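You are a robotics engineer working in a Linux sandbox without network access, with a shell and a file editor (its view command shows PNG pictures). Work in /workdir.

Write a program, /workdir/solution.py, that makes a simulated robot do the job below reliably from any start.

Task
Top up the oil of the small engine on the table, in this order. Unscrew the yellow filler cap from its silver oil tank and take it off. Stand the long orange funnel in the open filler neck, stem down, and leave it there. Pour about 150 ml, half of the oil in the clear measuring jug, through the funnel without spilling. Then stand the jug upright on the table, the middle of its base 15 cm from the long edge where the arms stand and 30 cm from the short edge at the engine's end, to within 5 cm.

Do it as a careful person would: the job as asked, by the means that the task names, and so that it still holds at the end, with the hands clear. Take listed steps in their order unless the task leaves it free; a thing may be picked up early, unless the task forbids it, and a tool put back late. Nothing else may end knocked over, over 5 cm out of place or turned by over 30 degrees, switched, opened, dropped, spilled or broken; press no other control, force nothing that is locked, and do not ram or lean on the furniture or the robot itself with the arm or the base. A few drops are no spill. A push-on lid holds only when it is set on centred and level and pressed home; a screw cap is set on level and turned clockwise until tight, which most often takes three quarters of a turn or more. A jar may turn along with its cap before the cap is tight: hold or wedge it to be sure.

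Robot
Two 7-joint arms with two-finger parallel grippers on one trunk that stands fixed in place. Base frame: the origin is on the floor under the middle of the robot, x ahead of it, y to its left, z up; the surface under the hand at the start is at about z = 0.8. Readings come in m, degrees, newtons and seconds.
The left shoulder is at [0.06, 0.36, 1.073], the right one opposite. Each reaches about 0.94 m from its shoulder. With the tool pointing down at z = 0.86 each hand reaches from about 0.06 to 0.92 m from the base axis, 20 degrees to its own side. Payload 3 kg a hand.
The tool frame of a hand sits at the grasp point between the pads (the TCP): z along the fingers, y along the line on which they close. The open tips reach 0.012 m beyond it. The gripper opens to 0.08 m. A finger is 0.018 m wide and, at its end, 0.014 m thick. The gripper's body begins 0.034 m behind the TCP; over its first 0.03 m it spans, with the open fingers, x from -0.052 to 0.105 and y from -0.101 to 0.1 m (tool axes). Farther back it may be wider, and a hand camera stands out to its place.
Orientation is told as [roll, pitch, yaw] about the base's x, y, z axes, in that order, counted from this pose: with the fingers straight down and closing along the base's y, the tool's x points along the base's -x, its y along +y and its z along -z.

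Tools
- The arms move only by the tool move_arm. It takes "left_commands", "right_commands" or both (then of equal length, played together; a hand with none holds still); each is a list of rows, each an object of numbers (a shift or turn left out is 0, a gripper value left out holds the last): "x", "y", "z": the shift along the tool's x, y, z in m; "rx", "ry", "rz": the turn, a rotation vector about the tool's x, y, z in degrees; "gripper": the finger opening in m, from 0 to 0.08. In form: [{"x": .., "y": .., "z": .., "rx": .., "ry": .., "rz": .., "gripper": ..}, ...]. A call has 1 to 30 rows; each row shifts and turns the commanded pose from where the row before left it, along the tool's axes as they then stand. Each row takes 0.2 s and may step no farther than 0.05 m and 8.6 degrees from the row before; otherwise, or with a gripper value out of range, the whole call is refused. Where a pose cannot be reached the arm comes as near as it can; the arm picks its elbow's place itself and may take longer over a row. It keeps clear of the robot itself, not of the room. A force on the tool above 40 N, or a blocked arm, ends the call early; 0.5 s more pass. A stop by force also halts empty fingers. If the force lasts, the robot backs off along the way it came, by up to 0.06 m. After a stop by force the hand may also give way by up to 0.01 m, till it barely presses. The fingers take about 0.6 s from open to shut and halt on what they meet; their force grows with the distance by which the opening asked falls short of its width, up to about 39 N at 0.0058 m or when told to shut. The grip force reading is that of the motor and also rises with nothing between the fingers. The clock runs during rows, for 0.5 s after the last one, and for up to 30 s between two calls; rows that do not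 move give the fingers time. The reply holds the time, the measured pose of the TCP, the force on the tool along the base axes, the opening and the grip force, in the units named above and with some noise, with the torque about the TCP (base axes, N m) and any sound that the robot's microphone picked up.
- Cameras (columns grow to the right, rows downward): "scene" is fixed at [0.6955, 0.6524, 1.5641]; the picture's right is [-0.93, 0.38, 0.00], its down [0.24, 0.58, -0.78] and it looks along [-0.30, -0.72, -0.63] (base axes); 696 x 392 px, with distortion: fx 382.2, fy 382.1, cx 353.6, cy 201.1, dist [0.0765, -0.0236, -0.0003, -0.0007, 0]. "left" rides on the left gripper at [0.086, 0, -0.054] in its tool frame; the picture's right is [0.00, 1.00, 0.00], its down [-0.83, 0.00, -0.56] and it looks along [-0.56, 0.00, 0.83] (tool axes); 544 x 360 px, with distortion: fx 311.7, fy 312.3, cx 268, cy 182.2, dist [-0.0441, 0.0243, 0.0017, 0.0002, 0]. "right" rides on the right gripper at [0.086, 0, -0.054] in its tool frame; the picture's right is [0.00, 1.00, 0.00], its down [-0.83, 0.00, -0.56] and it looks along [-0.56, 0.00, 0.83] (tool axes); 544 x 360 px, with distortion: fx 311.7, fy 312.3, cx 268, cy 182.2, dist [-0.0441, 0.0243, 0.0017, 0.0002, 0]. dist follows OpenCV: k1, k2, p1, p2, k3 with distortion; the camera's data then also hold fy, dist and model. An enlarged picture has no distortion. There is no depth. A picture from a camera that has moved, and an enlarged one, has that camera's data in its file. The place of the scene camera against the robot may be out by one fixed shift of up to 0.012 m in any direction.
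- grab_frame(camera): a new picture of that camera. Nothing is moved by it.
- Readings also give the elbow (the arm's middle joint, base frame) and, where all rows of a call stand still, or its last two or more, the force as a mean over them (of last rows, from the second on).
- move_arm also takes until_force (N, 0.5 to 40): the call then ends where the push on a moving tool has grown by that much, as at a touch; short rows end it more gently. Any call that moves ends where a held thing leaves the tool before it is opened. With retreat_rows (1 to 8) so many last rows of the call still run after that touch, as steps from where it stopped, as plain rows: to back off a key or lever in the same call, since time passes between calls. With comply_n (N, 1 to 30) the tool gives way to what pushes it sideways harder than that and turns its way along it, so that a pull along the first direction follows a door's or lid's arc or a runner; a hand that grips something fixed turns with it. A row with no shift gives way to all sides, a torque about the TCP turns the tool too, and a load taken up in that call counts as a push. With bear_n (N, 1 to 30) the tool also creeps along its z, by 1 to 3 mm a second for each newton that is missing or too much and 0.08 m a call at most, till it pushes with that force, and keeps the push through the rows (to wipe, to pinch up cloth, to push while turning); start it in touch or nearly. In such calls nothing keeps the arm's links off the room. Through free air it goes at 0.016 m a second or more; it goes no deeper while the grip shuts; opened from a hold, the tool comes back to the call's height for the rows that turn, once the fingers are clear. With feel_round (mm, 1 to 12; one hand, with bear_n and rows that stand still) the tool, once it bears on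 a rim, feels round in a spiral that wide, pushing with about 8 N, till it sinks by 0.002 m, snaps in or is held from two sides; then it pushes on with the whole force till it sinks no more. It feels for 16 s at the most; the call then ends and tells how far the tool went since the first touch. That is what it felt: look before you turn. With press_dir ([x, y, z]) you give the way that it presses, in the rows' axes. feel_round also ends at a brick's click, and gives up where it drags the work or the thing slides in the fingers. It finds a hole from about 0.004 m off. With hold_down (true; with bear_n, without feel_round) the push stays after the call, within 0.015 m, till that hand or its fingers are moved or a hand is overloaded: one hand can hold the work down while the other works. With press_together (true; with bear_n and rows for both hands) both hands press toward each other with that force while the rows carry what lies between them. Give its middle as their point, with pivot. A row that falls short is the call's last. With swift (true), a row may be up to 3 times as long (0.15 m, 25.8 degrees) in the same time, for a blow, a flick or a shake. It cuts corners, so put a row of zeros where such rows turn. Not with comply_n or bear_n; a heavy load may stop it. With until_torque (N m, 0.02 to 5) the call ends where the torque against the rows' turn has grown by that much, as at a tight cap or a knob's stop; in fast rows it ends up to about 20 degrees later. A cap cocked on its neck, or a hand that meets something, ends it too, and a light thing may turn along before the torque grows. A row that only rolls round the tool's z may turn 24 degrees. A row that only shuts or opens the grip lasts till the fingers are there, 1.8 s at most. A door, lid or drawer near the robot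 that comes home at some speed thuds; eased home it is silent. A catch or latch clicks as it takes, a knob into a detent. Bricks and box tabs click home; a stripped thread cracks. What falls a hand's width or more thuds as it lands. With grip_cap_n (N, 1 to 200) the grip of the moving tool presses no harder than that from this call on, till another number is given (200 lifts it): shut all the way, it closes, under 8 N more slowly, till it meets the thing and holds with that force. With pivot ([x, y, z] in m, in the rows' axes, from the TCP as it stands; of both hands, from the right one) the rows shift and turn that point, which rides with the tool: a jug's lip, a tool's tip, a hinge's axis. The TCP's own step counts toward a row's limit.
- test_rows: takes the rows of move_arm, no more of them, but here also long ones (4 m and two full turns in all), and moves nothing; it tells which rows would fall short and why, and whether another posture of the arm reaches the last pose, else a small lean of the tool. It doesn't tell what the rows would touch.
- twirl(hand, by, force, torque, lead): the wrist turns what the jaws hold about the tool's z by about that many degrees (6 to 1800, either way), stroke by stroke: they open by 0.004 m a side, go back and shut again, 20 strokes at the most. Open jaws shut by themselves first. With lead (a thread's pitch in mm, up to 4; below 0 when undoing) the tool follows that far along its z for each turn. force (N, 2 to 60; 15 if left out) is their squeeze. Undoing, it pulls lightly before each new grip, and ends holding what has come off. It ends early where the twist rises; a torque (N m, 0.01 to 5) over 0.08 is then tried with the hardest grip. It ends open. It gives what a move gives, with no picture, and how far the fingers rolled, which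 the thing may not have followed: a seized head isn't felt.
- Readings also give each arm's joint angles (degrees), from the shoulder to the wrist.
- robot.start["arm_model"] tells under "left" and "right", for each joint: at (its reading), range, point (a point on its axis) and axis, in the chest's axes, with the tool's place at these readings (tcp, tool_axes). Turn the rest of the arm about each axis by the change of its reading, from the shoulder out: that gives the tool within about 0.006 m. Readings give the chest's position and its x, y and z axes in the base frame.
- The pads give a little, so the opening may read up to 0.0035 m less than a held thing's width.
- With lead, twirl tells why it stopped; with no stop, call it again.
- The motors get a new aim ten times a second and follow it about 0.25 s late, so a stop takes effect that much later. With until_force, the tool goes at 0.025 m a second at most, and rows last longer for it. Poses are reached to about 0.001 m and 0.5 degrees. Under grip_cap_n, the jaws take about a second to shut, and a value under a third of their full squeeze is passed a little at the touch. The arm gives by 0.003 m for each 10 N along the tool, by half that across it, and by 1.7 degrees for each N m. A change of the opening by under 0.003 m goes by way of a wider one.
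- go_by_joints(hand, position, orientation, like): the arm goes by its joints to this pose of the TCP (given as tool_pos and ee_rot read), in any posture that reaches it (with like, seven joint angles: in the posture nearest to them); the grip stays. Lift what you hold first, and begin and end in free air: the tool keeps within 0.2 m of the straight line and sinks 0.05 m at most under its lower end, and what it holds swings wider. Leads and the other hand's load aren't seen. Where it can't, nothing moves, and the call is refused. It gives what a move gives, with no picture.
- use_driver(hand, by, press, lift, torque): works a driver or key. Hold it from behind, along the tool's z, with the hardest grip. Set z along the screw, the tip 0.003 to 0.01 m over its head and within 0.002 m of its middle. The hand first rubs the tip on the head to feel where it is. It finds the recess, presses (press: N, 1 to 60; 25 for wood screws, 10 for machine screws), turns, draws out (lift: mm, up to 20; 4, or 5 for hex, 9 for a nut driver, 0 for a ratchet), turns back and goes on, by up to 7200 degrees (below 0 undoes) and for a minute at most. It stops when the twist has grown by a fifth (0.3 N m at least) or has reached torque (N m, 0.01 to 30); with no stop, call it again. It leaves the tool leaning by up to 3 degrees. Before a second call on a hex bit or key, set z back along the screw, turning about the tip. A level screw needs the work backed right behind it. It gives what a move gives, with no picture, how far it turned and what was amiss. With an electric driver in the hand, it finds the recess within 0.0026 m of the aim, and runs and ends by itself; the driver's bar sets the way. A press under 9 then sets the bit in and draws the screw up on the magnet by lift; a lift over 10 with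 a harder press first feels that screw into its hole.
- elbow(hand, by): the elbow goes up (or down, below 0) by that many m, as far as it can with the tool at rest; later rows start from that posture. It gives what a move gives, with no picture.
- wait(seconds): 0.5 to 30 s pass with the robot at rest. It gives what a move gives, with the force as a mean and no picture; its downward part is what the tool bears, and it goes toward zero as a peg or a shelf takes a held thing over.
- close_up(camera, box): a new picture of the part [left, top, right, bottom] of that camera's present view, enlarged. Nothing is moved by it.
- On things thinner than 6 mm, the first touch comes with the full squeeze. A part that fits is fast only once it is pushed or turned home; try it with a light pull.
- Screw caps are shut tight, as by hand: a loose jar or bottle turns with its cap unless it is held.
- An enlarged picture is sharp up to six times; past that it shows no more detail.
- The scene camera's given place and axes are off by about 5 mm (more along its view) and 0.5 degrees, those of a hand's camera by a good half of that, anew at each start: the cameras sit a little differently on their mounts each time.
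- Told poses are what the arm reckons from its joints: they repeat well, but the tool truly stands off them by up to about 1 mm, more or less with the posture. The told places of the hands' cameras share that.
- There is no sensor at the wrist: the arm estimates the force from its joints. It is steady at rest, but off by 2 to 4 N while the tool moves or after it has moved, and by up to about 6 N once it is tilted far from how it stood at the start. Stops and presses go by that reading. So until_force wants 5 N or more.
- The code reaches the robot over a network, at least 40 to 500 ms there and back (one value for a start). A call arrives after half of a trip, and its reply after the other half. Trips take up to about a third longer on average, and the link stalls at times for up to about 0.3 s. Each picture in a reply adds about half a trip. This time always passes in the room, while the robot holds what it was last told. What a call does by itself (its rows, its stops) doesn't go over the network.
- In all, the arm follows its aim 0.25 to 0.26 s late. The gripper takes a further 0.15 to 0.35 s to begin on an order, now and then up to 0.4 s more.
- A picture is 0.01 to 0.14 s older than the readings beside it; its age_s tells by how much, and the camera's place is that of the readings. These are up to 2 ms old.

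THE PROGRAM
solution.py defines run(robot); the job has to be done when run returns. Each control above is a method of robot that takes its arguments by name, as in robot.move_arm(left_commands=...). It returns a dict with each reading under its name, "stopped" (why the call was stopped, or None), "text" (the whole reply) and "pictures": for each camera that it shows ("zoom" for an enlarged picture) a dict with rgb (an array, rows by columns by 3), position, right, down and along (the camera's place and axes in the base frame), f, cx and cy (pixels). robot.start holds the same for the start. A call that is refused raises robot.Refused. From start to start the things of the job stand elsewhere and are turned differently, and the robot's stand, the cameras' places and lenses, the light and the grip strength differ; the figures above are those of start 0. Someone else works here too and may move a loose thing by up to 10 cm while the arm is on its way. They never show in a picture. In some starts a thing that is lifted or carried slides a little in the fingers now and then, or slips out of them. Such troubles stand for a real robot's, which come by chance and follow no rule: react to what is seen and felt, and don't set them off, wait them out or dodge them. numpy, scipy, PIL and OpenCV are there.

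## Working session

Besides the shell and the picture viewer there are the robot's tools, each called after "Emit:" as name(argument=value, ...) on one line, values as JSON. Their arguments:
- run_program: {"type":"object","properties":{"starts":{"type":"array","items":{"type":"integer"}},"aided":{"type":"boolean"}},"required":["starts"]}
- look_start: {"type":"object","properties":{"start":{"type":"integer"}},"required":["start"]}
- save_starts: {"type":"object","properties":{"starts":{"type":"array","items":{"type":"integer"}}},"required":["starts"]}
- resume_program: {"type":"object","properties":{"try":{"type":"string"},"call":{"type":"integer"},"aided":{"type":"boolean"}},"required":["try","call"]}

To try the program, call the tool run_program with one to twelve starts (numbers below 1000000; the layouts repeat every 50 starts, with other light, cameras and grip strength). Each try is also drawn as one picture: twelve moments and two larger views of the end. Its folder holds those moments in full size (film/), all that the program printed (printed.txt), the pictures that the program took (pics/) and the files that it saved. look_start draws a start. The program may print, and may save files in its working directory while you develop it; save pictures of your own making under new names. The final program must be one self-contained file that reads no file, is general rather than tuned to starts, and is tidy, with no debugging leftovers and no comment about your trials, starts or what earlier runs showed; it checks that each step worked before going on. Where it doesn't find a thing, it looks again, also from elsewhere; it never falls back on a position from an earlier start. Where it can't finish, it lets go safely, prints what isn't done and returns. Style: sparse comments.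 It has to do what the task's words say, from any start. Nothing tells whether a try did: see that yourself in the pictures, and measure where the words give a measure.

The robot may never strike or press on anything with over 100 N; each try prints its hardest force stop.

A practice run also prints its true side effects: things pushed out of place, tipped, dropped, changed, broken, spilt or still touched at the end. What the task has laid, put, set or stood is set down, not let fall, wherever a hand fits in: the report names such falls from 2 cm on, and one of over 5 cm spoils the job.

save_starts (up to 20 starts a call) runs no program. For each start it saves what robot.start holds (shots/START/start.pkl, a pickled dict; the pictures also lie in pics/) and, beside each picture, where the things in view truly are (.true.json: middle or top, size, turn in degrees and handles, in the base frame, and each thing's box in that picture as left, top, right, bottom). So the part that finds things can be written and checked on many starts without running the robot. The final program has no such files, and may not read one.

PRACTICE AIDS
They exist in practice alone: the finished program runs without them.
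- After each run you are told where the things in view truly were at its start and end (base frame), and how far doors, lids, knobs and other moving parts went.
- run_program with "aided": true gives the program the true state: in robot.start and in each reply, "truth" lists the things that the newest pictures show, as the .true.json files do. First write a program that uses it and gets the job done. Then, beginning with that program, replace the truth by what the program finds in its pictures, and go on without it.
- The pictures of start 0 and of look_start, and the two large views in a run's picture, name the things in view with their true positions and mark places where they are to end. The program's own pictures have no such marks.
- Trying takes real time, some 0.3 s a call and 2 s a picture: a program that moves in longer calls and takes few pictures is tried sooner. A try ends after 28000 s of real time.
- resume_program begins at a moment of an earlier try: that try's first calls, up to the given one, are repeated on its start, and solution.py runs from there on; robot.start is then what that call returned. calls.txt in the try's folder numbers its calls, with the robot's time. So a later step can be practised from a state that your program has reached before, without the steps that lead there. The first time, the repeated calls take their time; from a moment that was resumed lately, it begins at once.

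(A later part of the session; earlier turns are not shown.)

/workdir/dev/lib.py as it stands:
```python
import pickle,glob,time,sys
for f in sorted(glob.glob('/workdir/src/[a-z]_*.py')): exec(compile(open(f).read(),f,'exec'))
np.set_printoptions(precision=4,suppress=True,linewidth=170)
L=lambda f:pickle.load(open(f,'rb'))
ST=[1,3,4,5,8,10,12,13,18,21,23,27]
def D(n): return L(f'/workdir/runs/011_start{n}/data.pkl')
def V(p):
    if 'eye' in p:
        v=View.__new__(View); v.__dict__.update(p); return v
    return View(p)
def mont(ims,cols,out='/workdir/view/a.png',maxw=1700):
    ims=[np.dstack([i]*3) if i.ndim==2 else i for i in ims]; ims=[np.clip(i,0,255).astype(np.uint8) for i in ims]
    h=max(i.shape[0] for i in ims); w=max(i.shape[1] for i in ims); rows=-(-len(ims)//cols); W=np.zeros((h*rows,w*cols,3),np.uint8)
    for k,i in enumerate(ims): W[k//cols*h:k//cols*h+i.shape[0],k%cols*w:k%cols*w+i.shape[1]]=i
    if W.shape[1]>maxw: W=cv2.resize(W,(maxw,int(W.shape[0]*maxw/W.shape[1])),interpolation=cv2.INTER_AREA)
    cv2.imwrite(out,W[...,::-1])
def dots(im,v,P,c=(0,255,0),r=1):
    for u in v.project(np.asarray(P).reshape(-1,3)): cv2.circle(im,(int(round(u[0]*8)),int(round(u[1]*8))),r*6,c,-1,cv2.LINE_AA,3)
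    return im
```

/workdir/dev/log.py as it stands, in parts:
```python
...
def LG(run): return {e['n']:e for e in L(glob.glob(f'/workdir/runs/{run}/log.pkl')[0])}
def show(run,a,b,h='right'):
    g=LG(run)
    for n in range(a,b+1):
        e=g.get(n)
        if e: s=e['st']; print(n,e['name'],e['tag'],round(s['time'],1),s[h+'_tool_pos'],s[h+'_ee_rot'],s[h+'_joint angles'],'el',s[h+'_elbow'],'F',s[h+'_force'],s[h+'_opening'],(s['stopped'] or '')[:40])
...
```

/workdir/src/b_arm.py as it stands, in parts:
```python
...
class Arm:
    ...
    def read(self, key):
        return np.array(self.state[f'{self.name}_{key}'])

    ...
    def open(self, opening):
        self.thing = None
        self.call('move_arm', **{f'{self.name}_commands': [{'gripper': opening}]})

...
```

Emit:
run_program(starts=[201,202,204,206,207,210,212,215,217,219,223,227], aided=true)

```text
start 201: the program ran to its end; ended at 312 s after 169 calls; force stops 0; side effects: none; picture: runs/038_start201/film.png
truly, at the start (base frame, m): engine oil sump middle [0.66, -0.32, 0.94], turned -90.0 degrees; long funnel middle [0.584, 0.093, 0.824], turned 118.0 degrees; oil filler neck top [0.7, -0.32, 0.947], turned -90.0 degrees; measuring jug middle [0.382, -0.237, 0.872], turned -100.0 degrees; table front strip top [0.305, 0.2, 0.8], turned -90.0 degrees; release button middle [0.652, -0.555, 0.928], slid to -0.0 (shut 0.0, open 0.004); oil filler cap middle [0.7, -0.32, 1.021], turned -90.0 degrees; throttle lever middle [0.798, -0.397, 1.127], turned to -0.0 degrees (shut 0.0, open 40.0); air filter lid middle [0.831, -0.488, 1.118], turned to -0.0 degrees (shut 0.0, open 105.0); sooty spark plug middle [0.799, -0.32, 1.15], turned -90.0 degrees; oil drain valve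 middle [0.608, -0.366, 0.894], turned to 0.0 degrees (shut 0.0, open 90.0)
truly, at the end (base frame, m): engine oil sump middle [0.66, -0.32, 0.94], turned -90.0 degrees; long funnel middle [0.696, -0.315, 1.075], turned 124.0 degrees; oil filler neck top [0.7, -0.32, 0.947], turned -90.0 degrees; measuring jug middle [0.346, -0.295, 0.872], turned -25.0 degrees; table front strip top [0.305, 0.2, 0.8], turned -90.0 degrees
truly, parts that move: release button slides from 0 (shut) to 4 (open) mm: -0 at the start, -0 to -0 on the way, -0 at the end; throttle lever turns from 0 (shut) to 40 (open) degrees: -0 at the start, -0 to -0 on the way, -0 at the end; air filter lid turns from 0 (shut) to 105 (open) degrees: -0 at the start, -0 to -0 on the way, -0 at the end; oil drain valve turns from 0 (shut) to 90 (open) degrees: 0 at the start, 0 to 0 on the way, 0 at the end; choke lever turns from 0 (shut) to 40 (open) degrees: -0 at the start, -0 to -0 on the way, -0 at the end; air filter latch turns from 0 (shut) to 90 (open) degrees: 0 at the start, 0 to 0 on the way, 0 at the end; flywheel turns from 0 (shut) to 360 (open) degrees: 0 at the start, 0 to 0 on the way, 0 at the end; battery master switch turns from 0 (shut) to 90 (open) degrees: 0 at the start, 0 to 0 on the way, 0 at the end
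22-61 t=94 unscrew True
72-79 t=130 take (True, 'right', 'funnel', 0.0287)
  see_funnel 86 insert ([-3.0, 4.0, 7.0], 1.2)
80-95 t=159 insert True
  scale 89.7
105-115 t=197 take (True, 'left', 'jug', 0.0035)
  scale 89.3
126-135 t=236 take (True, 'right', 'jug', 0.0027)
  gauge 144 257 0.8908000000000006 0.0
  gauge 149 267 0.8992000000000008 0.0
  gauge 154 277 0.9057000000000011 87.9
end 169 311.5 poured 155.35192912690567

start 202: the program ran to its end; ended at 342 s after 179 calls; force stops 0; side effects: none; picture: runs/038_start202/film.png
truly, at the start (base frame, m): engine oil sump middle [0.66, -0.17, 0.94], turned -90.0 degrees; long funnel middle [0.584, 0.243, 0.824], turned 118.0 degrees; oil filler neck top [0.7, -0.17, 0.947], turned -90.0 degrees; measuring jug middle [0.312, 0.028, 0.872], turned -124.0 degrees; table front strip top [0.305, 0.35, 0.8], turned -90.0 degrees; sooty spark plug middle [0.799, -0.17, 1.15], turned -90.0 degrees; throttle lever middle [0.798, -0.247, 1.127], turned to -0.0 degrees (shut 0.0, open 40.0); oil filler cap middle [0.7, -0.17, 1.021], turned -90.0 degrees; air filter latch middle [0.788, -0.378, 1.131], turned to 0.0 degrees (shut 0.0, open 90.0); air filter lid middle [0.831, -0.338, 1.118], turned to -0.0 degrees (shut 0.0, open 105.0); choke lever middle [0.798, -0.265, 1.047], turned to -0.0 degrees (shut 0.0, open 40.0); oil drain valve middle [0.608, -0.216, 0.894], turned to 0.0 degrees (shut 0.0, open 90.0)
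truly, at the end (base frame, m): engine oil sump middle [0.66, -0.17, 0.94], turned -90.0 degrees; long funnel middle [0.696, -0.166, 1.074], turned 127.0 degrees; oil filler neck top [0.7, -0.17, 0.947], turned -90.0 degrees; measuring jug middle [0.351, -0.142, 0.872], turned 25.0 degrees; table front strip top [0.305, 0.35, 0.8], turned -90.0 degrees
truly, parts that move: throttle lever turns from 0 (shut) to 40 (open) degrees: -0 at the start, -0 to -0 on the way, -0 at the end; air filter latch turns from 0 (shut) to 90 (open) degrees: 0 at the start, 0 to 0 on the way, 0 at the end; air filter lid turns from 0 (shut) to 105 (open) degrees: -0 at the start, -0 to -0 on the way, -0 at the end; choke lever turns from 0 (shut) to 40 (open) degrees: -0 at the start, -0 to -0 on the way, -0 at the end; oil drain valve turns from 0 (shut) to 90 (open) degrees: 0 at the start, 0 to 0 on the way, 0 at the end; release button slides from 0 (shut) to 4 (open) mm: -0 at the start, -0 to -0 on the way, -0 at the end; flywheel turns from 0 (shut) to 360 (open) degrees: 0 at the start, 0 to 0 on the way, 0 at the end; battery master switch turns from 0 (shut) to 90 (open) degrees: 0 at the start, 0 to 0 on the way, 0 at the end
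19-58 t=96 unscrew True
68-75 t=131 take (True, 'right', 'funnel', 0.0293)
76-91 t=160 insert True
  scale 92.2
  slide 109 take False [ 0.4 13.6  0. ]
  slide 110 set_down False [ 0.4 13.6  0. ]
  slide 112 set_down False [ 0.4 13.6  0. ]
100-116 t=208 take (False, 'right', 'jug', 0.0027)
  scale 92.3
119-128 t=232 take (True, 'right', 'jug', 0.0027)
  scale 90.7
137-146 t=265 take (True, 'right', 'jug', 0.003)
  gauge 154 288 0.8888000000000005 0.0
  gauge 159 298 0.8979000000000008 0.0
  gauge 164 308 0.903400000000001 94.8
  slide 170 set_down True [ 0.   0.4 -0.8]
end 179 342.0 poured 151.6306315000602

start 204: the program ran to its end; ended at 307 s after 145 calls; force stops 0; side effects: none; picture: runs/038_start204/film.png
truly, at the start (base frame, m): engine oil sump middle [0.66, -0.17, 0.94], turned -90.0 degrees; long funnel middle [0.584, 0.243, 0.824], turned 118.0 degrees; oil filler neck top [0.7, -0.17, 0.947], turned -90.0 degrees; measuring jug middle [0.291, 0.218, 0.872], turned -145.0 degrees; table front strip top [0.305, 0.35, 0.8], turned -90.0 degrees; oil filler cap middle [0.7, -0.17, 1.021], turned -90.0 degrees; sooty spark plug middle [0.799, -0.17, 1.15], turned -90.0 degrees; throttle lever middle [0.798, -0.247, 1.127], turned to -0.0 degrees (shut 0.0, open 40.0); air filter latch middle [0.787, -0.378, 1.131], turned to 0.0 degrees (shut 0.0, open 90.0)
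truly, at the end (base frame, m): engine oil sump middle [0.66, -0.17, 0.94], turned -90.0 degrees; long funnel middle [0.697, -0.165, 1.074], turned 117.0 degrees; oil filler neck top [0.7, -0.17, 0.947], turned -90.0 degrees; measuring jug middle [0.347, -0.132, 0.872], turned 45.0 degrees; table front strip top [0.305, 0.35, 0.8], turned -90.0 degrees
truly, parts that move: throttle lever turns from 0 (shut) to 40 (open) degrees: -0 at the start, -0 to -0 on the way, -0 at the end; air filter latch turns from 0 (shut) to 90 (open) degrees: 0 at the start, 0 to 0 on the way, 0 at the end; air filter lid turns from 0 (shut) to 105 (open) degrees: -0 at the start, -0 to -0 on the way, -0 at the end; choke lever turns from 0 (shut) to 40 (open) degrees: -0 at the start, -0 to -0 on the way, -0 at the end; oil drain valve turns from 0 (shut) to 90 (open) degrees: 0 at the start, 0 to 0 on the way, 0 at the end; release button slides from 0 (shut) to 4 (open) mm: -0 at the start, -0 to -0 on the way, -0 at the end; flywheel turns from 0 (shut) to 360 (open) degrees: 0 at the start, 0 to 0 on the way, 0 at the end; battery master switch turns from 0 (shut) to 90 (open) degrees: 0 at the start, 0 to 0 on the way, 0 at the end
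19-58 t=111 unscrew True
  stop 60 117.7 set_down move_arm stopped in row 14 (right hand): the held thing left the tool; the commanded pose is now the measured one
  snd 60 ['heard: thud']
The cap slipped out of the hand.
71-78 t=150 take (True, 'right', 'funnel', 0.0299)
79-94 t=182 insert True
  scale 93.9
102-111 t=215 take (True, 'right', 'jug', 0.0029)
  gauge 120 244 0.8913000000000006 0.0
  gauge 125 256 0.8999000000000008 0.0
  gauge 130 268 0.905800000000001 89.3
end 145 306.4 poured 150.5765670281643

start 206: the program ran to its end; ended at 315 s after 148 calls; force stops 1, the hardest at 42 N; side effects: none; picture: runs/038_start206/film.png
truly, at the start (base frame, m): engine oil sump middle [0.66, -0.32, 0.94], turned -90.0 degrees; long funnel middle [0.584, 0.093, 0.824], turned 118.0 degrees; oil filler neck top [0.7, -0.32, 0.947], turned -90.0 degrees; measuring jug middle [0.426, -0.161, 0.872], turned 32.0 degrees; table front strip top [0.305, 0.2, 0.8], turned -90.0 degrees; oil filler cap middle [0.7, -0.32, 1.021], turned -90.0 degrees
truly, at the end (base frame, m): engine oil sump middle [0.66, -0.32, 0.94], turned -90.0 degrees; long funnel middle [0.697, -0.315, 1.075], turned 118.0 degrees; oil filler neck top [0.7, -0.32, 0.947], turned -90.0 degrees; measuring jug middle [0.344, -0.308, 0.872], turned -26.0 degrees; table front strip top [0.305, 0.2, 0.8], turned -90.0 degrees
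truly, parts that move: throttle lever turns from 0 (shut) to 40 (open) degrees: -0 at the start, -0 to -0 on the way, -0 at the end; choke lever turns from 0 (shut) to 40 (open) degrees: -0 at the start, -0 to -0 on the way, -0 at the end; air filter latch turns from 0 (shut) to 90 (open) degrees: 0 at the start, 0 to 0 on the way, 0 at the end; air filter lid turns from 0 (shut) to 105 (open) degrees: -0 at the start, -0 to -0 on the way, -0 at the end; oil drain valve turns from 0 (shut) to 90 (open) degrees: 0 at the start, 0 to 0 on the way, 0 at the end; flywheel turns from 0 (shut) to 360 (open) degrees: 0 at the start, 0 to 0 on the way, 0 at the end; release button slides from 0 (shut) to 4 (open) mm: -0 at the start, -0 to -0 on the way, -0 at the end; battery master switch turns from 0 (shut) to 90 (open) degrees: 0 at the start, 0 to 0 on the way, 0 at the end
20-59 t=111 unscrew True
  stop 61 117.8 set_down move_arm stopped in row 14 (right hand): the force on the tool passed its limit at 42 N (the readings are from after the stop); the commanded pose is now the measured on
  short 61 set_down right [0.043 5.099] [ 13.9  14.8   6.9 131.   -9.1  24.2  27.1]
72-79 t=157 take (True, 'right', 'funnel', 0.0288)
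80-95 t=193 insert True
  scale 92.6
  slide 113 take True [ 0.4  1.8 -0.4]
104-113 t=226 take (True, 'right', 'jug', 0.0035)
  gauge 122 249 0.8923000000000006 0.0
  gauge 127 261 0.9010000000000009 0.0
  gauge 132 273 0.907100000000001 90.7
end 148 314.7 poured 153.84616477807288

start 207: the program ran to its end; ended at 326 s after 166 calls; force stops 0; side effects: none; picture: runs/038_start207/film.png
truly, at the start (base frame, m): engine oil sump middle [0.66, -0.27, 0.94], turned -90.0 degrees; long funnel middle [0.584, 0.143, 0.824], turned 118.0 degrees; oil filler neck top [0.7, -0.27, 0.947], turned -90.0 degrees; measuring jug middle [0.302, -0.074, 0.872], turned -93.0 degrees; table front strip top [0.305, 0.25, 0.8], turned -90.0 degrees; air filter latch middle [0.787, -0.478, 1.131], turned to 0.0 degrees (shut 0.0, open 90.0); throttle lever middle [0.798, -0.347, 1.127], turned to -0.0 degrees (shut 0.0, open 40.0); air filter lid middle [0.831, -0.438, 1.118], turned to -0.0 degrees (shut 0.0, open 105.0); sooty spark plug middle [0.799, -0.27, 1.15], turned -90.0 degrees; oil filler cap middle [0.7, -0.27, 1.021], turned -90.0 degrees; choke lever middle [0.798, -0.366, 1.047], turned to -0.0 degrees (shut 0.0, open 40.0); release button middle [0.652, -0.505, 0.928], slid to -0.0 (shut 0.0, open 0.004); oil drain valve middle [0.608, -0.316, 0.894], turned to 0.0 degrees (shut 0.0, open 90.0)
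truly, at the end (base frame, m): engine oil sump middle [0.66, -0.27, 0.94], turned -90.0 degrees; long funnel middle [0.698, -0.264, 1.074], turned 112.0 degrees; oil filler neck top [0.7, -0.27, 0.947], turned -90.0 degrees; measuring jug middle [0.349, -0.237, 0.872], turned 1.0 degrees; table front strip top [0.305, 0.25, 0.8], turned -90.0 degrees
truly, parts that move: air filter latch turns from 0 (shut) to 90 (open) degrees: 0 at the start, 0 to 0 on the way, 0 at the end; throttle lever turns from 0 (shut) to 40 (open) degrees: -0 at the start, -0 to -0 on the way, -0 at the end; air filter lid turns from 0 (shut) to 105 (open) degrees: -0 at the start, -0 to -0 on the way, -0 at the end; choke lever turns from 0 (shut) to 40 (open) degrees: -0 at the start, -0 to -0 on the way, -0 at the end; release button slides from 0 (shut) to 4 (open) mm: -0 at the start, -0 to -0 on the way, -0 at the end; oil drain valve turns from 0 (shut) to 90 (open) degrees: 0 at the start, 0 to 0 on the way, 0 at the end; flywheel turns from 0 (shut) to 360 (open) degrees: 0 at the start, 0 to 0 on the way, 0 at the end; battery master switch turns from 0 (shut) to 90 (open) degrees: 0 at the start, 0 to 0 on the way, 0 at the end
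20-59 t=102 unscrew True
70-77 t=139 take (True, 'right', 'funnel', 0.0291)
  see_funnel 84 insert ([-0.0, -2.0, 9.0], 0.7)
78-93 t=170 insert True
  scale 89.6
  slide 113 take True [ 0.4  1.2 -0.4]
103-113 t=207 take (True, 'left', 'jug', 0.0038)
  scale 93.2
123-132 t=246 take (True, 'right', 'jug', 0.003)
  gauge 141 267 0.8915000000000006 0.0
  gauge 146 278 0.9005000000000009 0.0
  gauge 151 290 0.906200000000001 93.4
end 166 325.6 poured 153.35666432686358

start 210: the program ran to its end; ended at 258 s after 145 calls; force stops 0; side effects: none; picture: runs/038_start210/film.png
truly, at the start (base frame, m): engine oil sump middle [0.66, -0.27, 0.94], turned -90.0 degrees; long funnel middle [0.584, 0.143, 0.824], turned 118.0 degrees; oil filler neck top [0.7, -0.27, 0.947], turned -90.0 degrees; measuring jug middle [0.25, -0.016, 0.872], turned 164.0 degrees; table front strip top [0.305, 0.25, 0.8], turned -90.0 degrees; air filter latch middle [0.787, -0.478, 1.131], turned to 0.0 degrees (shut 0.0, open 90.0); throttle lever middle [0.798, -0.347, 1.127], turned to -0.0 degrees (shut 0.0, open 40.0)
truly, at the end (base frame, m): engine oil sump middle [0.66, -0.27, 0.94], turned -90.0 degrees; long funnel middle [0.697, -0.265, 1.075], turned 124.0 degrees; oil filler neck top [0.7, -0.27, 0.947], turned -90.0 degrees; measuring jug middle [0.351, -0.242, 0.872], turned 25.0 degrees; table front strip top [0.305, 0.25, 0.8], turned -90.0 degrees
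truly, parts that move: air filter latch turns from 0 (shut) to 90 (open) degrees: 0 at the start, 0 to 0 on the way, 0 at the end; throttle lever turns from 0 (shut) to 40 (open) degrees: -0 at the start, -0 to -0 on the way, -0 at the end; air filter lid turns from 0 (shut) to 105 (open) degrees: -0 at the start, -0 to -0 on the way, -0 at the end; choke lever turns from 0 (shut) to 40 (open) degrees: -0 at the start, -0 to -0 on the way, -0 at the end; oil drain valve turns from 0 (shut) to 90 (open) degrees: 0 at the start, 0 to 0 on the way, 0 at the end; flywheel turns from 0 (shut) to 360 (open) degrees: 0 at the start, 0 to 0 on the way, 0 at the end; release button slides from 0 (shut) to 4 (open) mm: -0 at the start, -0 to -0 on the way, -0 at the end; battery master switch turns from 0 (shut) to 90 (open) degrees: 0 at the start, 0 to 0 on the way, 0 at the end
20-59 t=90 unscrew True
70-77 t=124 take (True, 'right', 'funnel', 0.0297)
78-93 t=153 insert True
  scale 93.7
102-111 t=182 take (True, 'right', 'jug', 0.0028)
  gauge 120 205 0.8913000000000006 0.0
  gauge 125 215 0.8999000000000008 0.0
  gauge 130 225 0.905900000000001 89.3
end 145 257.8 poured 151.5863576755118

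start 212: the program ran to its end; ended at 299 s after 158 calls; force stops 0; side effects: none; picture: runs/038_start212/film.png
truly, at the start (base frame, m): engine oil sump middle [0.66, -0.07, 0.94], turned -90.0 degrees; long funnel middle [0.584, 0.343, 0.824], turned 118.0 degrees; oil filler neck top [0.7, -0.07, 0.947], turned -90.0 degrees; measuring jug middle [0.333, 0.055, 0.872], turned -15.0 degrees; table front strip top [0.305, 0.45, 0.8], turned -90.0 degrees; air filter latch middle [0.787, -0.278, 1.131], turned to 0.0 degrees (shut 0.0, open 90.0); throttle lever middle [0.798, -0.147, 1.127], turned to -0.0 degrees (shut 0.0, open 40.0); sooty spark plug middle [0.799, -0.07, 1.15], turned -90.0 degrees; air filter lid middle [0.831, -0.238, 1.118], turned to -0.0 degrees (shut 0.0, open 105.0); oil filler cap middle [0.7, -0.07, 1.021], turned -90.0 degrees; choke lever middle [0.798, -0.166, 1.047], turned to -0.0 degrees (shut 0.0, open 40.0); release button middle [0.653, -0.305, 0.928], slid to -0.0 (shut 0.0, open 0.004)
truly, at the end (base frame, m): engine oil sump middle [0.66, -0.07, 0.94], turned -90.0 degrees; long funnel middle [0.695, -0.066, 1.074], turned 140.0 degrees; oil filler neck top [0.7, -0.07, 0.947], turned -90.0 degrees; measuring jug middle [0.345, -0.029, 0.872], turned 52.0 degrees; table front strip top [0.305, 0.45, 0.8], turned -90.0 degrees
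truly, parts that move: air filter latch turns from 0 (shut) to 90 (open) degrees: 0 at the start, 0 to 0 on the way, 0 at the end; throttle lever turns from 0 (shut) to 40 (open) degrees: -0 at the start, -0 to -0 on the way, -0 at the end; air filter lid turns from 0 (shut) to 105 (open) degrees: -0 at the start, -0 to -0 on the way, -0 at the end; choke lever turns from 0 (shut) to 40 (open) degrees: -0 at the start, -0 to -0 on the way, -0 at the end; release button slides from 0 (shut) to 4 (open) mm: -0 at the start, -0 to -0 on the way, -0 at the end; oil drain valve turns from 0 (shut) to 90 (open) degrees: 0 at the start, 0 to 0 on the way, 0 at the end; flywheel turns from 0 (shut) to 360 (open) degrees: 0 at the start, 0 to 0 on the way, 0 at the end; battery master switch turns from 0 (shut) to 90 (open) degrees: 0 at the start, 0 to 0 on the way, 0 at the end
19-58 t=92 unscrew True
70-77 t=134 take (True, 'left', 'funnel', 0.0294)
85-92 t=163 take (True, 'right', 'funnel', 0.0286)
93-108 t=195 insert True
  scale 94.1
116-125 t=223 take (True, 'right', 'jug', 0.0044)
  slide 129 pour_oil True [-0.4 -1.4  2.2]
  slide 131 pour_oil True [0. 0. 0.]
  gauge 133 243 0.8924000000000006 0.0
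  gauge 138 254 0.9008000000000008 0.0
  gauge 143 264 0.9067000000000011 87.9
  slide 147 pour_oil True [-0.4 -0.6  1. ]
  slide 149 set_down True [0. 0. 0.]
end 158 298.6 poured 148.27907864820995

start 215: the program ran to its end; ended at 304 s after 165 calls; force stops 0; side effects: none; picture: runs/038_start215/film.png
truly, at the start (base frame, m): engine oil sump middle [0.71, -0.22, 0.94], turned -90.0 degrees; long funnel middle [0.634, 0.193, 0.824], turned 118.0 degrees; oil filler neck top [0.75, -0.22, 0.947], turned -90.0 degrees; measuring jug middle [0.357, 0.016, 0.872], turned -32.0 degrees; table front strip top [0.355, 0.3, 0.8], turned -90.0 degrees; short tape strip middle [0.587, 0.29, 0.868], turned -93.0 degrees; oil filler cap middle [0.75, -0.22, 1.021], turned -90.0 degrees; long tape strip middle [0.638, 0.298, 0.868], turned -93.0 degrees
truly, at the end (base frame, m): engine oil sump middle [0.71, -0.22, 0.94], turned -90.0 degrees; long funnel middle [0.746, -0.215, 1.075], turned 124.0 degrees; oil filler neck top [0.75, -0.22, 0.947], turned -90.0 degrees; measuring jug middle [0.39, -0.183, 0.872], turned 42.0 degrees; table front strip top [0.355, 0.3, 0.8], turned -90.0 degrees
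truly, parts that move: throttle lever turns from 0 (shut) to 40 (open) degrees: -0 at the start, -0 to -0 on the way, -0 at the end; air filter latch turns from 0 (shut) to 90 (open) degrees: 0 at the start, 0 to 0 on the way, 0 at the end; air filter lid turns from 0 (shut) to 105 (open) degrees: -0 at the start, -0 to -0 on the way, -0 at the end; choke lever turns from 0 (shut) to 40 (open) degrees: -0 at the start, -0 to -0 on the way, -0 at the end; oil drain valve turns from 0 (shut) to 90 (open) degrees: 0 at the start, 0 to 0 on the way, 0 at the end; flywheel turns from 0 (shut) to 360 (open) degrees: 0 at the start, 0 to 0 on the way, 0 at the end; battery master switch turns from 0 (shut) to 90 (open) degrees: 0 at the start, 0 to 0 on the way, 0 at the end; release button slides from 0 (shut) to 4 (open) mm: -0 at the start, -0 to -0 on the way, -0 at the end
19-58 t=92 unscrew True
69-76 t=128 take (True, 'right', 'funnel', 0.0287)
  see_funnel 83 insert ([-6.0, 3.0, 7.0], 1.1)
77-92 t=157 insert True
  scale 88.3
102-111 t=193 take (True, 'left', 'jug', 0.0038)
  slide 112 set_down True [ 0.4  0.8 -0.4]
  scale 89.0
121-130 t=229 take (True, 'right', 'jug', 0.0035)
  gauge 139 249 0.8929000000000007 0.0
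  gauge 144 259 0.9014000000000009 0.0
  gauge 149 270 0.9076000000000011 87.9
end 165 304.1 poured 153.3473913046618

start 217: the program ran to its end; ended at 318 s after 169 calls; force stops 0; side effects: none; picture: runs/038_start217/film.png
truly, at the start (base frame, m): engine oil sump middle [0.66, -0.32, 0.94], turned -90.0 degrees; long funnel middle [0.584, 0.093, 0.824], turned 118.0 degrees; oil filler neck top [0.7, -0.32, 0.947], turned -90.0 degrees; measuring jug middle [0.267, -0.131, 0.872], turned -108.0 degrees; table front strip top [0.305, 0.2, 0.8], turned -90.0 degrees; throttle lever middle [0.798, -0.397, 1.127], turned to -0.0 degrees (shut 0.0, open 40.0); air filter latch middle [0.788, -0.528, 1.131], turned to 0.0 degrees (shut 0.0, open 90.0); sooty spark plug middle [0.799, -0.32, 1.15], turned -90.0 degrees; oil filler cap middle [0.7, -0.32, 1.021], turned -90.0 degrees; air filter lid middle [0.831, -0.488, 1.118], turned to -0.0 degrees (shut 0.0, open 105.0); choke lever middle [0.798, -0.415, 1.047], turned to -0.0 degrees (shut 0.0, open 40.0); release button middle [0.653, -0.555, 0.928], slid to -0.0 (shut 0.0, open 0.004); oil drain valve middle [0.608, -0.366, 0.894], turned to 0.0 degrees (shut 0.0, open 90.0); used oil filter middle [0.705, -0.425, 0.896], turned -90.0 degrees; battery master switch middle [0.649, -0.501, 0.865], turned to 0.0 degrees (shut 0.0, open 90.0); crank button middle [0.653, -0.56, 0.864], slid to -0.0 (shut 0.0, open 0.004)
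truly, at the end (base frame, m): engine oil sump middle [0.66, -0.32, 0.94], turned -90.0 degrees; long funnel middle [0.697, -0.314, 1.075], turned 126.0 degrees; oil filler neck top [0.7, -0.32, 0.947], turned -90.0 degrees; measuring jug middle [0.347, -0.293, 0.872], turned -25.0 degrees; table front strip top [0.305, 0.2, 0.8], turned -90.0 degrees
truly, parts that move: throttle lever turns from 0 (shut) to 40 (open) degrees: -0 at the start, -0 to -0 on the way, -0 at the end; air filter latch turns from 0 (shut) to 90 (open) degrees: 0 at the start, 0 to 0 on the way, 0 at the end; air filter lid turns from 0 (shut) to 105 (open) degrees: -0 at the start, -0 to -0 on the way, -0 at the end; choke lever turns from 0 (shut) to 40 (open) degrees: -0 at the start, -0 to -0 on the way, -0 at the end; release button slides from 0 (shut) to 4 (open) mm: -0 at the start, -0 to -0 on the way, -0 at the end; oil drain valve turns from 0 (shut) to 90 (open) degrees: 0 at the start, 0 to 0 on the way, 0 at the end; battery master switch turns from 0 (shut) to 90 (open) degrees: 0 at the start, 0 to 0 on the way, 0 at the end; crank button slides from 0 (shut) to 4 (open) mm: -0 at the start, -0 to -0 on the way, -0 at the end
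22-61 t=100 unscrew True
72-79 t=136 take (True, 'right', 'funnel', 0.0292)
80-95 t=166 insert True
  scale 90.2
  slide 115 take True [ 0.   5.6 -0.4]
105-115 t=201 take (True, 'left', 'jug', 0.0029)
  scale 90.7
125-134 t=240 take (True, 'right', 'jug', 0.0029)
  gauge 143 261 0.8952000000000007 0.0
  gauge 148 272 0.903600000000001 0.0
  gauge 153 282 0.9095000000000011 87.9
end 169 318.4 poured 148.27907864820995

start 219: the program ran to its end; ended at 336 s after 152 calls; force stops 0; side effects: none; picture: runs/038_start219/film.png
truly, at the start (base frame, m): engine oil sump middle [0.66, -0.32, 0.94], turned -90.0 degrees; long funnel middle [0.584, 0.093, 0.824], turned 118.0 degrees; oil filler neck top [0.7, -0.32, 0.947], turned -90.0 degrees; measuring jug middle [0.425, -0.197, 0.872], turned 116.0 degrees; table front strip top [0.305, 0.2, 0.8], turned -90.0 degrees; air filter latch middle [0.788, -0.528, 1.131], turned to 0.0 degrees (shut 0.0, open 90.0); throttle lever middle [0.798, -0.397, 1.127], turned to -0.0 degrees (shut 0.0, open 40.0); sooty spark plug middle [0.799, -0.32, 1.15], turned -90.0 degrees; oil filler cap middle [0.7, -0.32, 1.021], turned -90.0 degrees; air filter lid middle [0.831, -0.488, 1.118], turned to -0.0 degrees (shut 0.0, open 105.0); choke lever middle [0.798, -0.415, 1.047], turned to -0.0 degrees (shut 0.0, open 40.0); release button middle [0.653, -0.555, 0.928], slid to -0.0 (shut 0.0, open 0.004); oil drain valve middle [0.608, -0.366, 0.894], turned to 0.0 degrees (shut 0.0, open 90.0); used oil filter middle [0.705, -0.425, 0.896], turned -90.0 degrees; battery master switch middle [0.649, -0.501, 0.865], turned to 0.0 degrees (shut 0.0, open 90.0); crank button middle [0.653, -0.56,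 0.864], slid to -0.0 (shut 0.0, open 0.004)
truly, at the end (base frame, m): engine oil sump middle [0.66, -0.32, 0.94], turned -90.0 degrees; long funnel middle [0.697, -0.315, 1.075], turned 123.0 degrees; oil filler neck top [0.7, -0.32, 0.947], turned -90.0 degrees; measuring jug middle [0.344, -0.284, 0.872], turned 25.0 degrees; table front strip top [0.305, 0.2, 0.8], turned -90.0 degrees
truly, parts that move: air filter latch turns from 0 (shut) to 90 (open) degrees: 0 at the start, 0 to 0 on the way, 0 at the end; throttle lever turns from 0 (shut) to 40 (open) degrees: -0 at the start, -0 to -0 on the way, -0 at the end; air filter lid turns from 0 (shut) to 105 (open) degrees: -0 at the start, -0 to -0 on the way, -0 at the end; choke lever turns from 0 (shut) to 40 (open) degrees: -0 at the start, -0 to -0 on the way, -0 at the end; release button slides from 0 (shut) to 4 (open) mm: -0 at the start, -0 to -0 on the way, -0 at the end; oil drain valve turns from 0 (shut) to 90 (open) degrees: 0 at the start, 0 to 0 on the way, 0 at the end; battery master switch turns from 0 (shut) to 90 (open) degrees: 0 at the start, 0 to 0 on the way, 0 at the end; crank button slides from 0 (shut) to 4 (open) mm: -0 at the start, -0 to -0 on the way, -0 at the end
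20-65 t=127 unscrew True
76-83 t=170 take (True, 'right', 'funnel', 0.0283)
84-99 t=209 insert True
  scale 96.3
108-117 t=244 take (True, 'right', 'jug', 0.0029)
  gauge 126 270 0.8935000000000006 0.0
  gauge 131 282 0.9024000000000009 0.0
  gauge 136 295 0.907900000000001 92.0
end 152 335.9 poured 150.08919384542045

start 223: the program ran to its end; ended at 353 s after 195 calls; force stops 0; side effects: spilled 7 ml or g; something was spilt; picture: runs/038_start223/film.png
truly, at the start (base frame, m): engine oil sump middle [0.71, -0.27, 0.94], turned -90.0 degrees; long funnel middle [0.634, 0.142, 0.824], turned 118.0 degrees; oil filler neck top [0.75, -0.27, 0.947], turned -90.0 degrees; measuring jug middle [0.462, -0.227, 0.872], turned -73.0 degrees; table front strip top [0.355, 0.25, 0.8], turned -90.0 degrees; air filter latch middle [0.837, -0.478, 1.131], turned to 0.0 degrees (shut 0.0, open 90.0)
truly, at the end (base frame, m): engine oil sump middle [0.71, -0.27, 0.94], turned -90.0 degrees; long funnel middle [0.746, -0.265, 1.075], turned 125.0 degrees; oil filler neck top [0.75, -0.27, 0.947], turned -90.0 degrees; measuring jug middle [0.398, -0.238, 0.872], turned 0.0 degrees; table front strip top [0.355, 0.25, 0.8], turned -90.0 degrees
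truly, parts that move: air filter latch turns from 0 (shut) to 90 (open) degrees: 0 at the start, 0 to 0 on the way, 0 at the end; throttle lever turns from 0 (shut) to 40 (open) degrees: -0 at the start, -0 to -0 on the way, -0 at the end; air filter lid turns from 0 (shut) to 105 (open) degrees: -0 at the start, -0 to -0 on the way, -0 at the end; choke lever turns from 0 (shut) to 40 (open) degrees: -0 at the start, -0 to -0 on the way, -0 at the end; oil drain valve turns from 0 (shut) to 90 (open) degrees: 0 at the start, 0 to 0 on the way, 0 at the end; flywheel turns from 0 (shut) to 360 (open) degrees: 0 at the start, 0 to 0 on the way, 0 at the end; battery master switch turns from 0 (shut) to 90 (open) degrees: 0 at the start, 0 to 0 on the way, 0 at the end; release button slides from 0 (shut) to 4 (open) mm: -0 at the start, -0 to -0 on the way, -0 at the end
20-65 t=98 unscrew True
75-82 t=130 take (True, 'right', 'funnel', 0.0289)
83-98 t=160 insert True
  scale 90.0
  slide 118 take False [-2.2 17.2 -2.2]
  slide 119 set_down False [-2.2 17.2 -2.2]
  slide 121 set_down False [-2.2 17.2 -2.2]
108-125 t=210 take (False, 'left', 'jug', 0.0034)
  scale 90.1
130-140 t=240 take (True, 'left', 'jug', 0.0037)
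  scale 90.3
151-160 t=278 take (True, 'right', 'jug', 0.0027)
  gauge 169 299 0.8902000000000005 0.0
  gauge 174 309 0.8984000000000008 0.0
  gauge 179 319 0.9048000000000009 85.2
end 195 353.4 poured 151.8501396213989

start 227: the program ran to its end; ended at 303 s after 166 calls; force stops 0; side effects: none; picture: runs/038_start227/film.png
truly, at the start (base frame, m): engine oil sump middle [0.66, -0.32, 0.94], turned -90.0 degrees; long funnel middle [0.584, 0.093, 0.824], turned 118.0 degrees; oil filler neck top [0.7, -0.32, 0.947], turned -90.0 degrees; measuring jug middle [0.252, 0.033, 0.872], turned -17.0 degrees; table front strip top [0.305, 0.2, 0.8], turned -90.0 degrees; oil filler cap middle [0.7, -0.32, 1.021], turned -90.0 degrees; throttle lever middle [0.798, -0.397, 1.127], turned to -0.0 degrees (shut 0.0, open 40.0); air filter latch middle [0.787, -0.528, 1.131], turned to 0.0 degrees (shut 0.0, open 90.0); sooty spark plug middle [0.799, -0.32, 1.15], turned -90.0 degrees; choke lever middle [0.798, -0.416, 1.047], turned to -0.0 degrees (shut 0.0, open 40.0); oil drain valve middle [0.608, -0.366, 0.894], turned to 0.0 degrees (shut 0.0, open 90.0); air filter lid middle [0.831, -0.488, 1.118], turned to -0.0 degrees (shut 0.0, open 105.0); release button middle [0.652, -0.555, 0.928], slid to -0.0 (shut 0.0, open 0.004); used oil filter middle [0.705, -0.425, 0.896], turned -90.0 degrees; battery master switch middle [0.649, -0.501, 0.865], turned to 0.0 degrees (shut 0.0, open 90.0)
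truly, at the end (base frame, m): engine oil sump middle [0.66, -0.32, 0.94], turned -90.0 degrees; long funnel middle [0.697, -0.315, 1.074], turned 123.0 degrees; oil filler neck top [0.7, -0.32, 0.947], turned -90.0 degrees; measuring jug middle [0.347, -0.3, 0.872], turned -24.0 degrees; table front strip top [0.305, 0.2, 0.8], turned -90.0 degrees
truly, parts that move: throttle lever turns from 0 (shut) to 40 (open) degrees: -0 at the start, -0 to -0 on the way, -0 at the end; air filter latch turns from 0 (shut) to 90 (open) degrees: 0 at the start, 0 to 0 on the way, 0 at the end; choke lever turns from 0 (shut) to 40 (open) degrees: -0 at the start, -0 to -0 on the way, -0 at the end; oil drain valve turns from 0 (shut) to 90 (open) degrees: 0 at the start, 0 to 0 on the way, 0 at the end; air filter lid turns from 0 (shut) to 105 (open) degrees: -0 at the start, -0 to -0 on the way, -0 at the end; release button slides from 0 (shut) to 4 (open) mm: -0 at the start, -0 to -0 on the way, -0 at the end; battery master switch turns from 0 (shut) to 90 (open) degrees: 0 at the start, 0 to 0 on the way, 0 at the end; flywheel turns from 0 (shut) to 360 (open) degrees: 0 at the start, 0 to 0 on the way, 0 at the end
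20-59 t=92 unscrew True
70-77 t=126 take (True, 'right', 'funnel', 0.0294)
78-93 t=155 insert True
  scale 90.5
103-112 t=191 take (True, 'left', 'jug', 0.0027)
  scale 93.6
122-131 t=227 take (True, 'right', 'jug', 0.003)
  gauge 140 247 0.8908000000000006 0.0
  gauge 145 257 0.8996000000000008 0.0
  gauge 150 268 0.905200000000001 92.0
end 166 302.9 poured 150.08919384542045
```

```bash
cd /workdir && python3 - <<'E'
exec(open('/workdir/dev/log.py').read())
show('038_start206',59,66)
g=LG('038_start206')
for n in range(58,68):
    print(n,{k:(t['centre'],t['yaw'],t['tilt']) for k,t in g[n]['truth'].items() if k in('oil filler cap','measuring jug')})
print()
show('038_start223',112,126,'left')
g2=LG('038_start223')
for n in range(112,196):
    t=g2[n]['truth'].get('measuring jug')
    if t and (n<145 or n%3==0): print(n,g2[n]['tag'],t['centre'],t['yaw'],t['tilt'],end=' | ')
print([ (n,e['tag']) for n,e in g2.items() if 'pic' in e and n>105])
mont([g2[n]['pic']['rgb'] for n in g2 if 'pic' in g2[n] and 112<=n<=132][:9],3)
E
```

```text
59 move_arm unscrew 111.2 [0.6963, -0.3187, 1.0717] [0.1, -15.0, 29.9] [10.2, 9.0, -8.2, 110.9, 11.2, 47.4, -34.4] el [0.1901, -0.3491, 1.372] F [1.5, -0.8, -0.3] 0.038 
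60 move_arm take_cap_off 112.9 [0.6164, -0.2093, 1.072] [0.1, -15.0, 29.9] [17.0, -1.7, -2.6, 124.9, 5.8, 42.5, -19.3] el [0.1309, -0.342, 1.3908] F [0.2, -0.9, -1.1] 0.038 
61 move_arm set_down 117.8 [0.5894, -0.1558, 0.898] [1.6, -10.4, 1.2] [13.9, 14.8, 6.9, 131.0, -9.1, 24.2, 27.1] el [0.213, -0.3119, 1.357] F [0.6, 0.3, -0.9] 0.038 stopped in row 14 (right hand): the forc
62 move_arm set_down 119.7 [0.5903, -0.1557, 0.9995] [1.7, -10.4, 1.1] [12.8, 3.9, 8.6, 128.0, -4.3, 37.8, 23.2] el [0.1582, -0.325, 1.3831] F [0.7, 0.2, -2.9] 0.038 
63 move_arm set_down 123.3 [0.5877, -0.1623, 0.857] [0.0, -15.1, -45.0] [19.0, 20.8, 2.7, 127.1, -31.1, 29.7, 93.4] el [0.2379, -0.2949, 1.339] F [0.1, -0.7, -0.2] 0.038 
64 move_arm set_down 124.5 [0.5878, -0.162, 0.8389] [-0.1, -15.1, -45.0] [19.6, 23.2, 1.8, 126.6, -32.5, 27.9, 94.8] el [0.2479, -0.2901, 1.3308] F [-0.5, -1.5, -1.1] 0.038 
65 move_arm set_down 129.2 [0.5877, -0.1626, 0.817] [0.0, -15.1, -45.0] [20.5, 26.1, 0.5, 126.0, -34.1, 25.6, 96.7] el [0.26, -0.2848, 1.3201] F [-0.5, -0.3, -0.1] 0.038 stopped in row 19 (right hand): the forc
66 move_arm set_down 130.5 [0.5877, -0.1626, 0.8169] [-0.1, -15.1, -45.0] [20.5, 26.2, 0.5, 126.0, -34.1, 25.6, 96.7] el [0.26, -0.2848, 1.3201] F [-0.2, -0.1, -0.3] 0.058 
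58 {'measuring jug': ([0.426, -0.161, 0.872], 32.0, 0), 'oil filler cap': ([0.7, -0.319, 1.028], -90.0, 0)}
59 {'measuring jug': ([0.426, -0.161, 0.872], 32.0, 0), 'oil filler cap': ([0.699, -0.317, 1.064], -90.0, 0)}
60 {'measuring jug': ([0.426, -0.161, 0.872], 32.0, 0), 'oil filler cap': ([0.62, -0.208, 1.064], -90.0, 0)}
61 {'measuring jug': ([0.424, -0.161, 0.872], 32.0, 0), 'oil filler cap': ([0.592, -0.156, 0.89], -118.0, 5)}
62 {'measuring jug': ([0.424, -0.161, 0.872], 32.0, 0), 'oil filler cap': ([0.593, -0.156, 0.991], -118.0, 5)}
63 {'measuring jug': ([0.424, -0.161, 0.872], 32.0, 0), 'oil filler cap': ([0.59, -0.165, 0.849], -164.0, 0)}
64 {'measuring jug': ([0.424, -0.161, 0.872], 32.0, 0), 'oil filler cap': ([0.59, -0.165, 0.831], -164.0, 0)}
65 {'measuring jug': ([0.424, -0.161, 0.872], 32.0, 0), 'oil filler cap': ([0.59, -0.165, 0.809], -164.0, 0)}
66 {'measuring jug': ([0.424, -0.161, 0.872], 32.0, 0), 'oil filler cap': ([0.59, -0.165, 0.809], -164.0, 0)}
67 {'measuring jug': ([0.424, -0.161, 0.872], 32.0, 0), 'oil filler cap': ([0.59, -0.165, 0.809], -164.0, 0)}

112 grab_frame take 188.1 [0.5058, -0.2521, 1.0438] [-3.5, -0.1, -129.1] [49.8, 48.3, 7.8, 49.2, -4.8, 86.1, -73.5] el [0.2389, 0.1311, 1.2219] F [2.3, -0.4, 0.2] 0.0354 
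113 move_arm take 190.5 [0.5089, -0.2503, 0.9841] [-3.4, -0.1, -128.6] [48.9, 48.2, 8.0, 58.2, -5.1, 77.3, -73.0] el [0.2421, 0.134, 1.2231] F [0.8, 0.8, 1.0] 0.0354 
114 move_arm take 193.8 [0.5054, -0.2479, 0.9143] [-3.4, -0.1, -128.6] [49.8, 50.0, 5.9, 65.1, -3.8, 68.4, -73.3] el [0.2442, 0.129, 1.2131] F [2.2, 0.4, 0.7] 0.0354 
115 move_arm take 195.0 [0.5056, -0.2477, 0.9148] [-3.7, -0.1, -128.6] [49.8, 50.2, 5.9, 64.7, -3.8, 68.9, -73.4] el [0.244, 0.1292, 1.2122] F [4.2, -0.3, 2.4] 0.0034 
116 grab_frame take 195.0 [0.5056, -0.2477, 0.9148] [-3.7, -0.1, -128.6] [49.8, 50.2, 5.9, 64.7, -3.8, 68.9, -73.4] el [0.244, 0.1292, 1.2122] F [4.2, -0.3, 2.4] 0.0034 
117 move_arm take 197.1 [0.5055, -0.2483, 1.0144] [-3.2, -0.1, -128.6] [49.7, 46.1, 6.8, 57.4, -4.0, 79.9, -73.2] el [0.2371, 0.1369, 1.2329] F [2.1, 0.0, -5.2] 0.0031 
118 grab_frame take 197.1 [0.5055, -0.2483, 1.0144] [-3.2, -0.1, -128.6] [49.7, 46.1, 6.8, 57.4, -4.0, 79.9, -73.2] el [0.2371, 0.1369, 1.2329] F [2.1, 0.0, -5.2] 0.0031 
119 grab_frame set_down 197.1 [0.5055, -0.2483, 1.0144] [-3.2, -0.1, -128.6] [49.7, 46.1, 6.8, 57.4, -4.0, 79.9, -73.2] el [0.2371, 0.1369, 1.2329] F [2.1, 0.0, -5.2] 0.0031 
120 move_arm set_down 201.2 [0.5058, -0.2502, 0.9708] [-3.4, -2.0, -130.5] [48.4, 47.5, 7.9, 61.4, -3.2, 74.3, -75.7] el [0.2431, 0.1369, 1.2261] F [0.7, 1.3, -4.0] 0.0027 
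121 grab_frame set_down 201.2 [0.5058, -0.2502, 0.9708] [-3.4, -2.0, -130.5] [48.4, 47.5, 7.9, 61.4, -3.2, 74.3, -75.7] el [0.2431, 0.1369, 1.2261] F [0.7, 1.3, -4.0] 0.0027 
122 move_arm set_down 203.2 [0.5048, -0.2506, 0.9524] [-3.5, -2.0, -130.6] [48.4, 48.3, 8.0, 62.9, -3.4, 72.1, -75.6] el [0.2441, 0.1348, 1.222] F [1.4, 0.8, -3.7] 0.0027 
123 move_arm set_down 207.3 [0.506, -0.2503, 0.9312] [-3.8, -1.9, -130.5] [48.3, 49.8, 8.0, 63.3, -3.6, 70.5, -75.6] el [0.2469, 0.1331, 1.2152] F [2.0, 0.3, -2.2] 0.0027 stopped in row 18 (left hand): the force
124 move_arm set_down 208.5 [0.5053, -0.25, 0.9315] [-3.5, -2.1, -130.6] [48.1, 49.2, 8.1, 64.3, -3.5, 69.7, -75.7] el [0.2467, 0.134, 1.2181] F [2.7, -0.2, -0.1] 0.0347 
125 move_arm set_down 210.4 [0.5144, -0.2507, 1.061] [-3.5, -2.2, -130.6] [48.6, 50.5, 8.9, 43.0, -3.9, 89.7, -76.1] el [0.2459, 0.1302, 1.211] F [0.9, 0.3, -0.5] 0.0347 
126 go_by_joints look_at 213.3 [0.6227, 0.2717, 1.273] [-0.3, 2.5, -66.6] [7.8, 4.7, 2.0, 82.6, -2.1, 94.4, -56.9] el [0.167, 0.343, 1.3811] F [1.5, -0.7, 0.2] 0.0347 
112 take [0.462, -0.227, 0.872] -73.0 0 | 113 take [0.462, -0.227, 0.872] -73.0 0 | 114 take [0.462, -0.227, 0.872] -73.0 0 | 115 take [0.466, -0.228, 0.873] -75.0 0 | 116 take [0.466, -0.228, 0.873] -75.0 0 | 117 take [0.467, -0.227, 0.955] -72.0 2 | 118 take [0.467, -0.227, 0.955] -72.0 2 | 119 set_down [0.467, -0.227, 0.954] -72.0 2 | 120 set_down [0.467, -0.229, 0.912] -74.0 0 | 121 set_down [0.467, -0.229, 0.912] -74.0 0 | 122 set_down [0.466, -0.229, 0.893] -74.0 0 | 123 set_down [0.467, -0.229, 0.873] -74.0 0 | 124 set_down [0.467, -0.229, 0.872] -74.0 0 | 125 set_down [0.467, -0.229, 0.872] -74.0 0 | 126 look_at [0.467, -0.229, 0.872] -74.0 0 | 127 look_at [0.467, -0.229, 0.872] -74.0 0 | 128 look_at [0.467, -0.229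, 0.872] -74.0 0 | 129 look_at [0.467, -0.229, 0.872] -74.0 0 | 130 move_aside [0.467, -0.229, 0.872] -74.0 0 | 131 take [0.467, -0.229, 0.872] -74.0 0 | 132 take [0.467, -0.229, 0.872] -74.0 0 | 133 take [0.467, -0.229, 0.872] -74.0 0 | 134 take [0.467, -0.229, 0.872] -74.0 0 | 135 take [0.467, -0.229, 0.872] -74.0 0 | 136 take [0.467, -0.229, 0.872] -74.0 0 | 137 take [0.471, -0.23, 0.873] -76.0 0 | 138 take [0.471, -0.23, 0.873] -76.0 0 | 139 take [0.472, -0.23, 0.971] -76.0 1 | 140 take [0.472, -0.23, 0.971] -76.0 1 | 141 set_down [0.472, -0.23, 0.971] -76.0 1 | 142 set_down [0.479, -0.216, 0.912] -2.0 1 | 143 set_down [0.479, -0.216, 0.911] -2.0 1 | 144 set_down [0.479, -0.216, 0.893] -2.0 1 | 147 set_down [0.479, -0.216, 0.872] -2.0 0 | 150 look_at [0.479, -0.216, 0.872] -2.0 0 | 153 take [0.479, -0.216, 0.872] -2.0 0 | 156 take [0.479, -0.216, 0.872] -2.0 0 | 159 take [0.505, -0.2, 0.98] -3.0 21 | 162 pour_oil [0.478, -0.109, 1.08] 45.0 1 | 165 pour_oil [0.832, -0.183, 1.258] 45.0 48 | 168 gauge [0.832, -0.184, 1.257] 45.0 48 | 171 dose [0.833, -0.184, 1.257] 45.0 48 | 174 gauge [0.833, -0.183, 1.257] 46.0 49 | 177 dose [0.833, -0.182, 1.257] 46.0 49 | 180 pour_oil [0.833, -0.183, 1.258] 46.0 48 | 183 pour_oil [0.727, -0.076, 1.259] 46.0 42 | 186 set_down [0.477, -0.108, 1.081] 45.0 1 | 189 set_down [0.396, -0.238, 0.895] 0.0 1 | 192 set_down [0.398, -0.238, 0.872] 0.0 0 | 195  [0.398, -0.238, 0.872] 0.0 0 | [(107, 'look_at'), (112, 'take'), (116, 'take'), (118, 'take'), (119, 'set_down'), (121, 'set_down'), (129, 'look_at'), (134, 'take'), (138, 'take'), (140, 'take'), (141, 'set_down'), (143, 'set_down'), (151, 'look_at'), (154, 'take'), (158, 'take'), (160, 'take'), (162, 'pour_oil'), (164, 'pour_oil'), (166, 'pour_oil'), (169, 'gauge'), (170, 'see_funnel'), (171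, 'dose'), (174, 'gauge'), (175, 'see_funnel'), (176, 'dose'), (179, 'gauge'), (182, 'pour_oil'), (184, 'pour_oil'), (186, 'set_down'), (188, 'set_down'), (194, 'look_at')]
```

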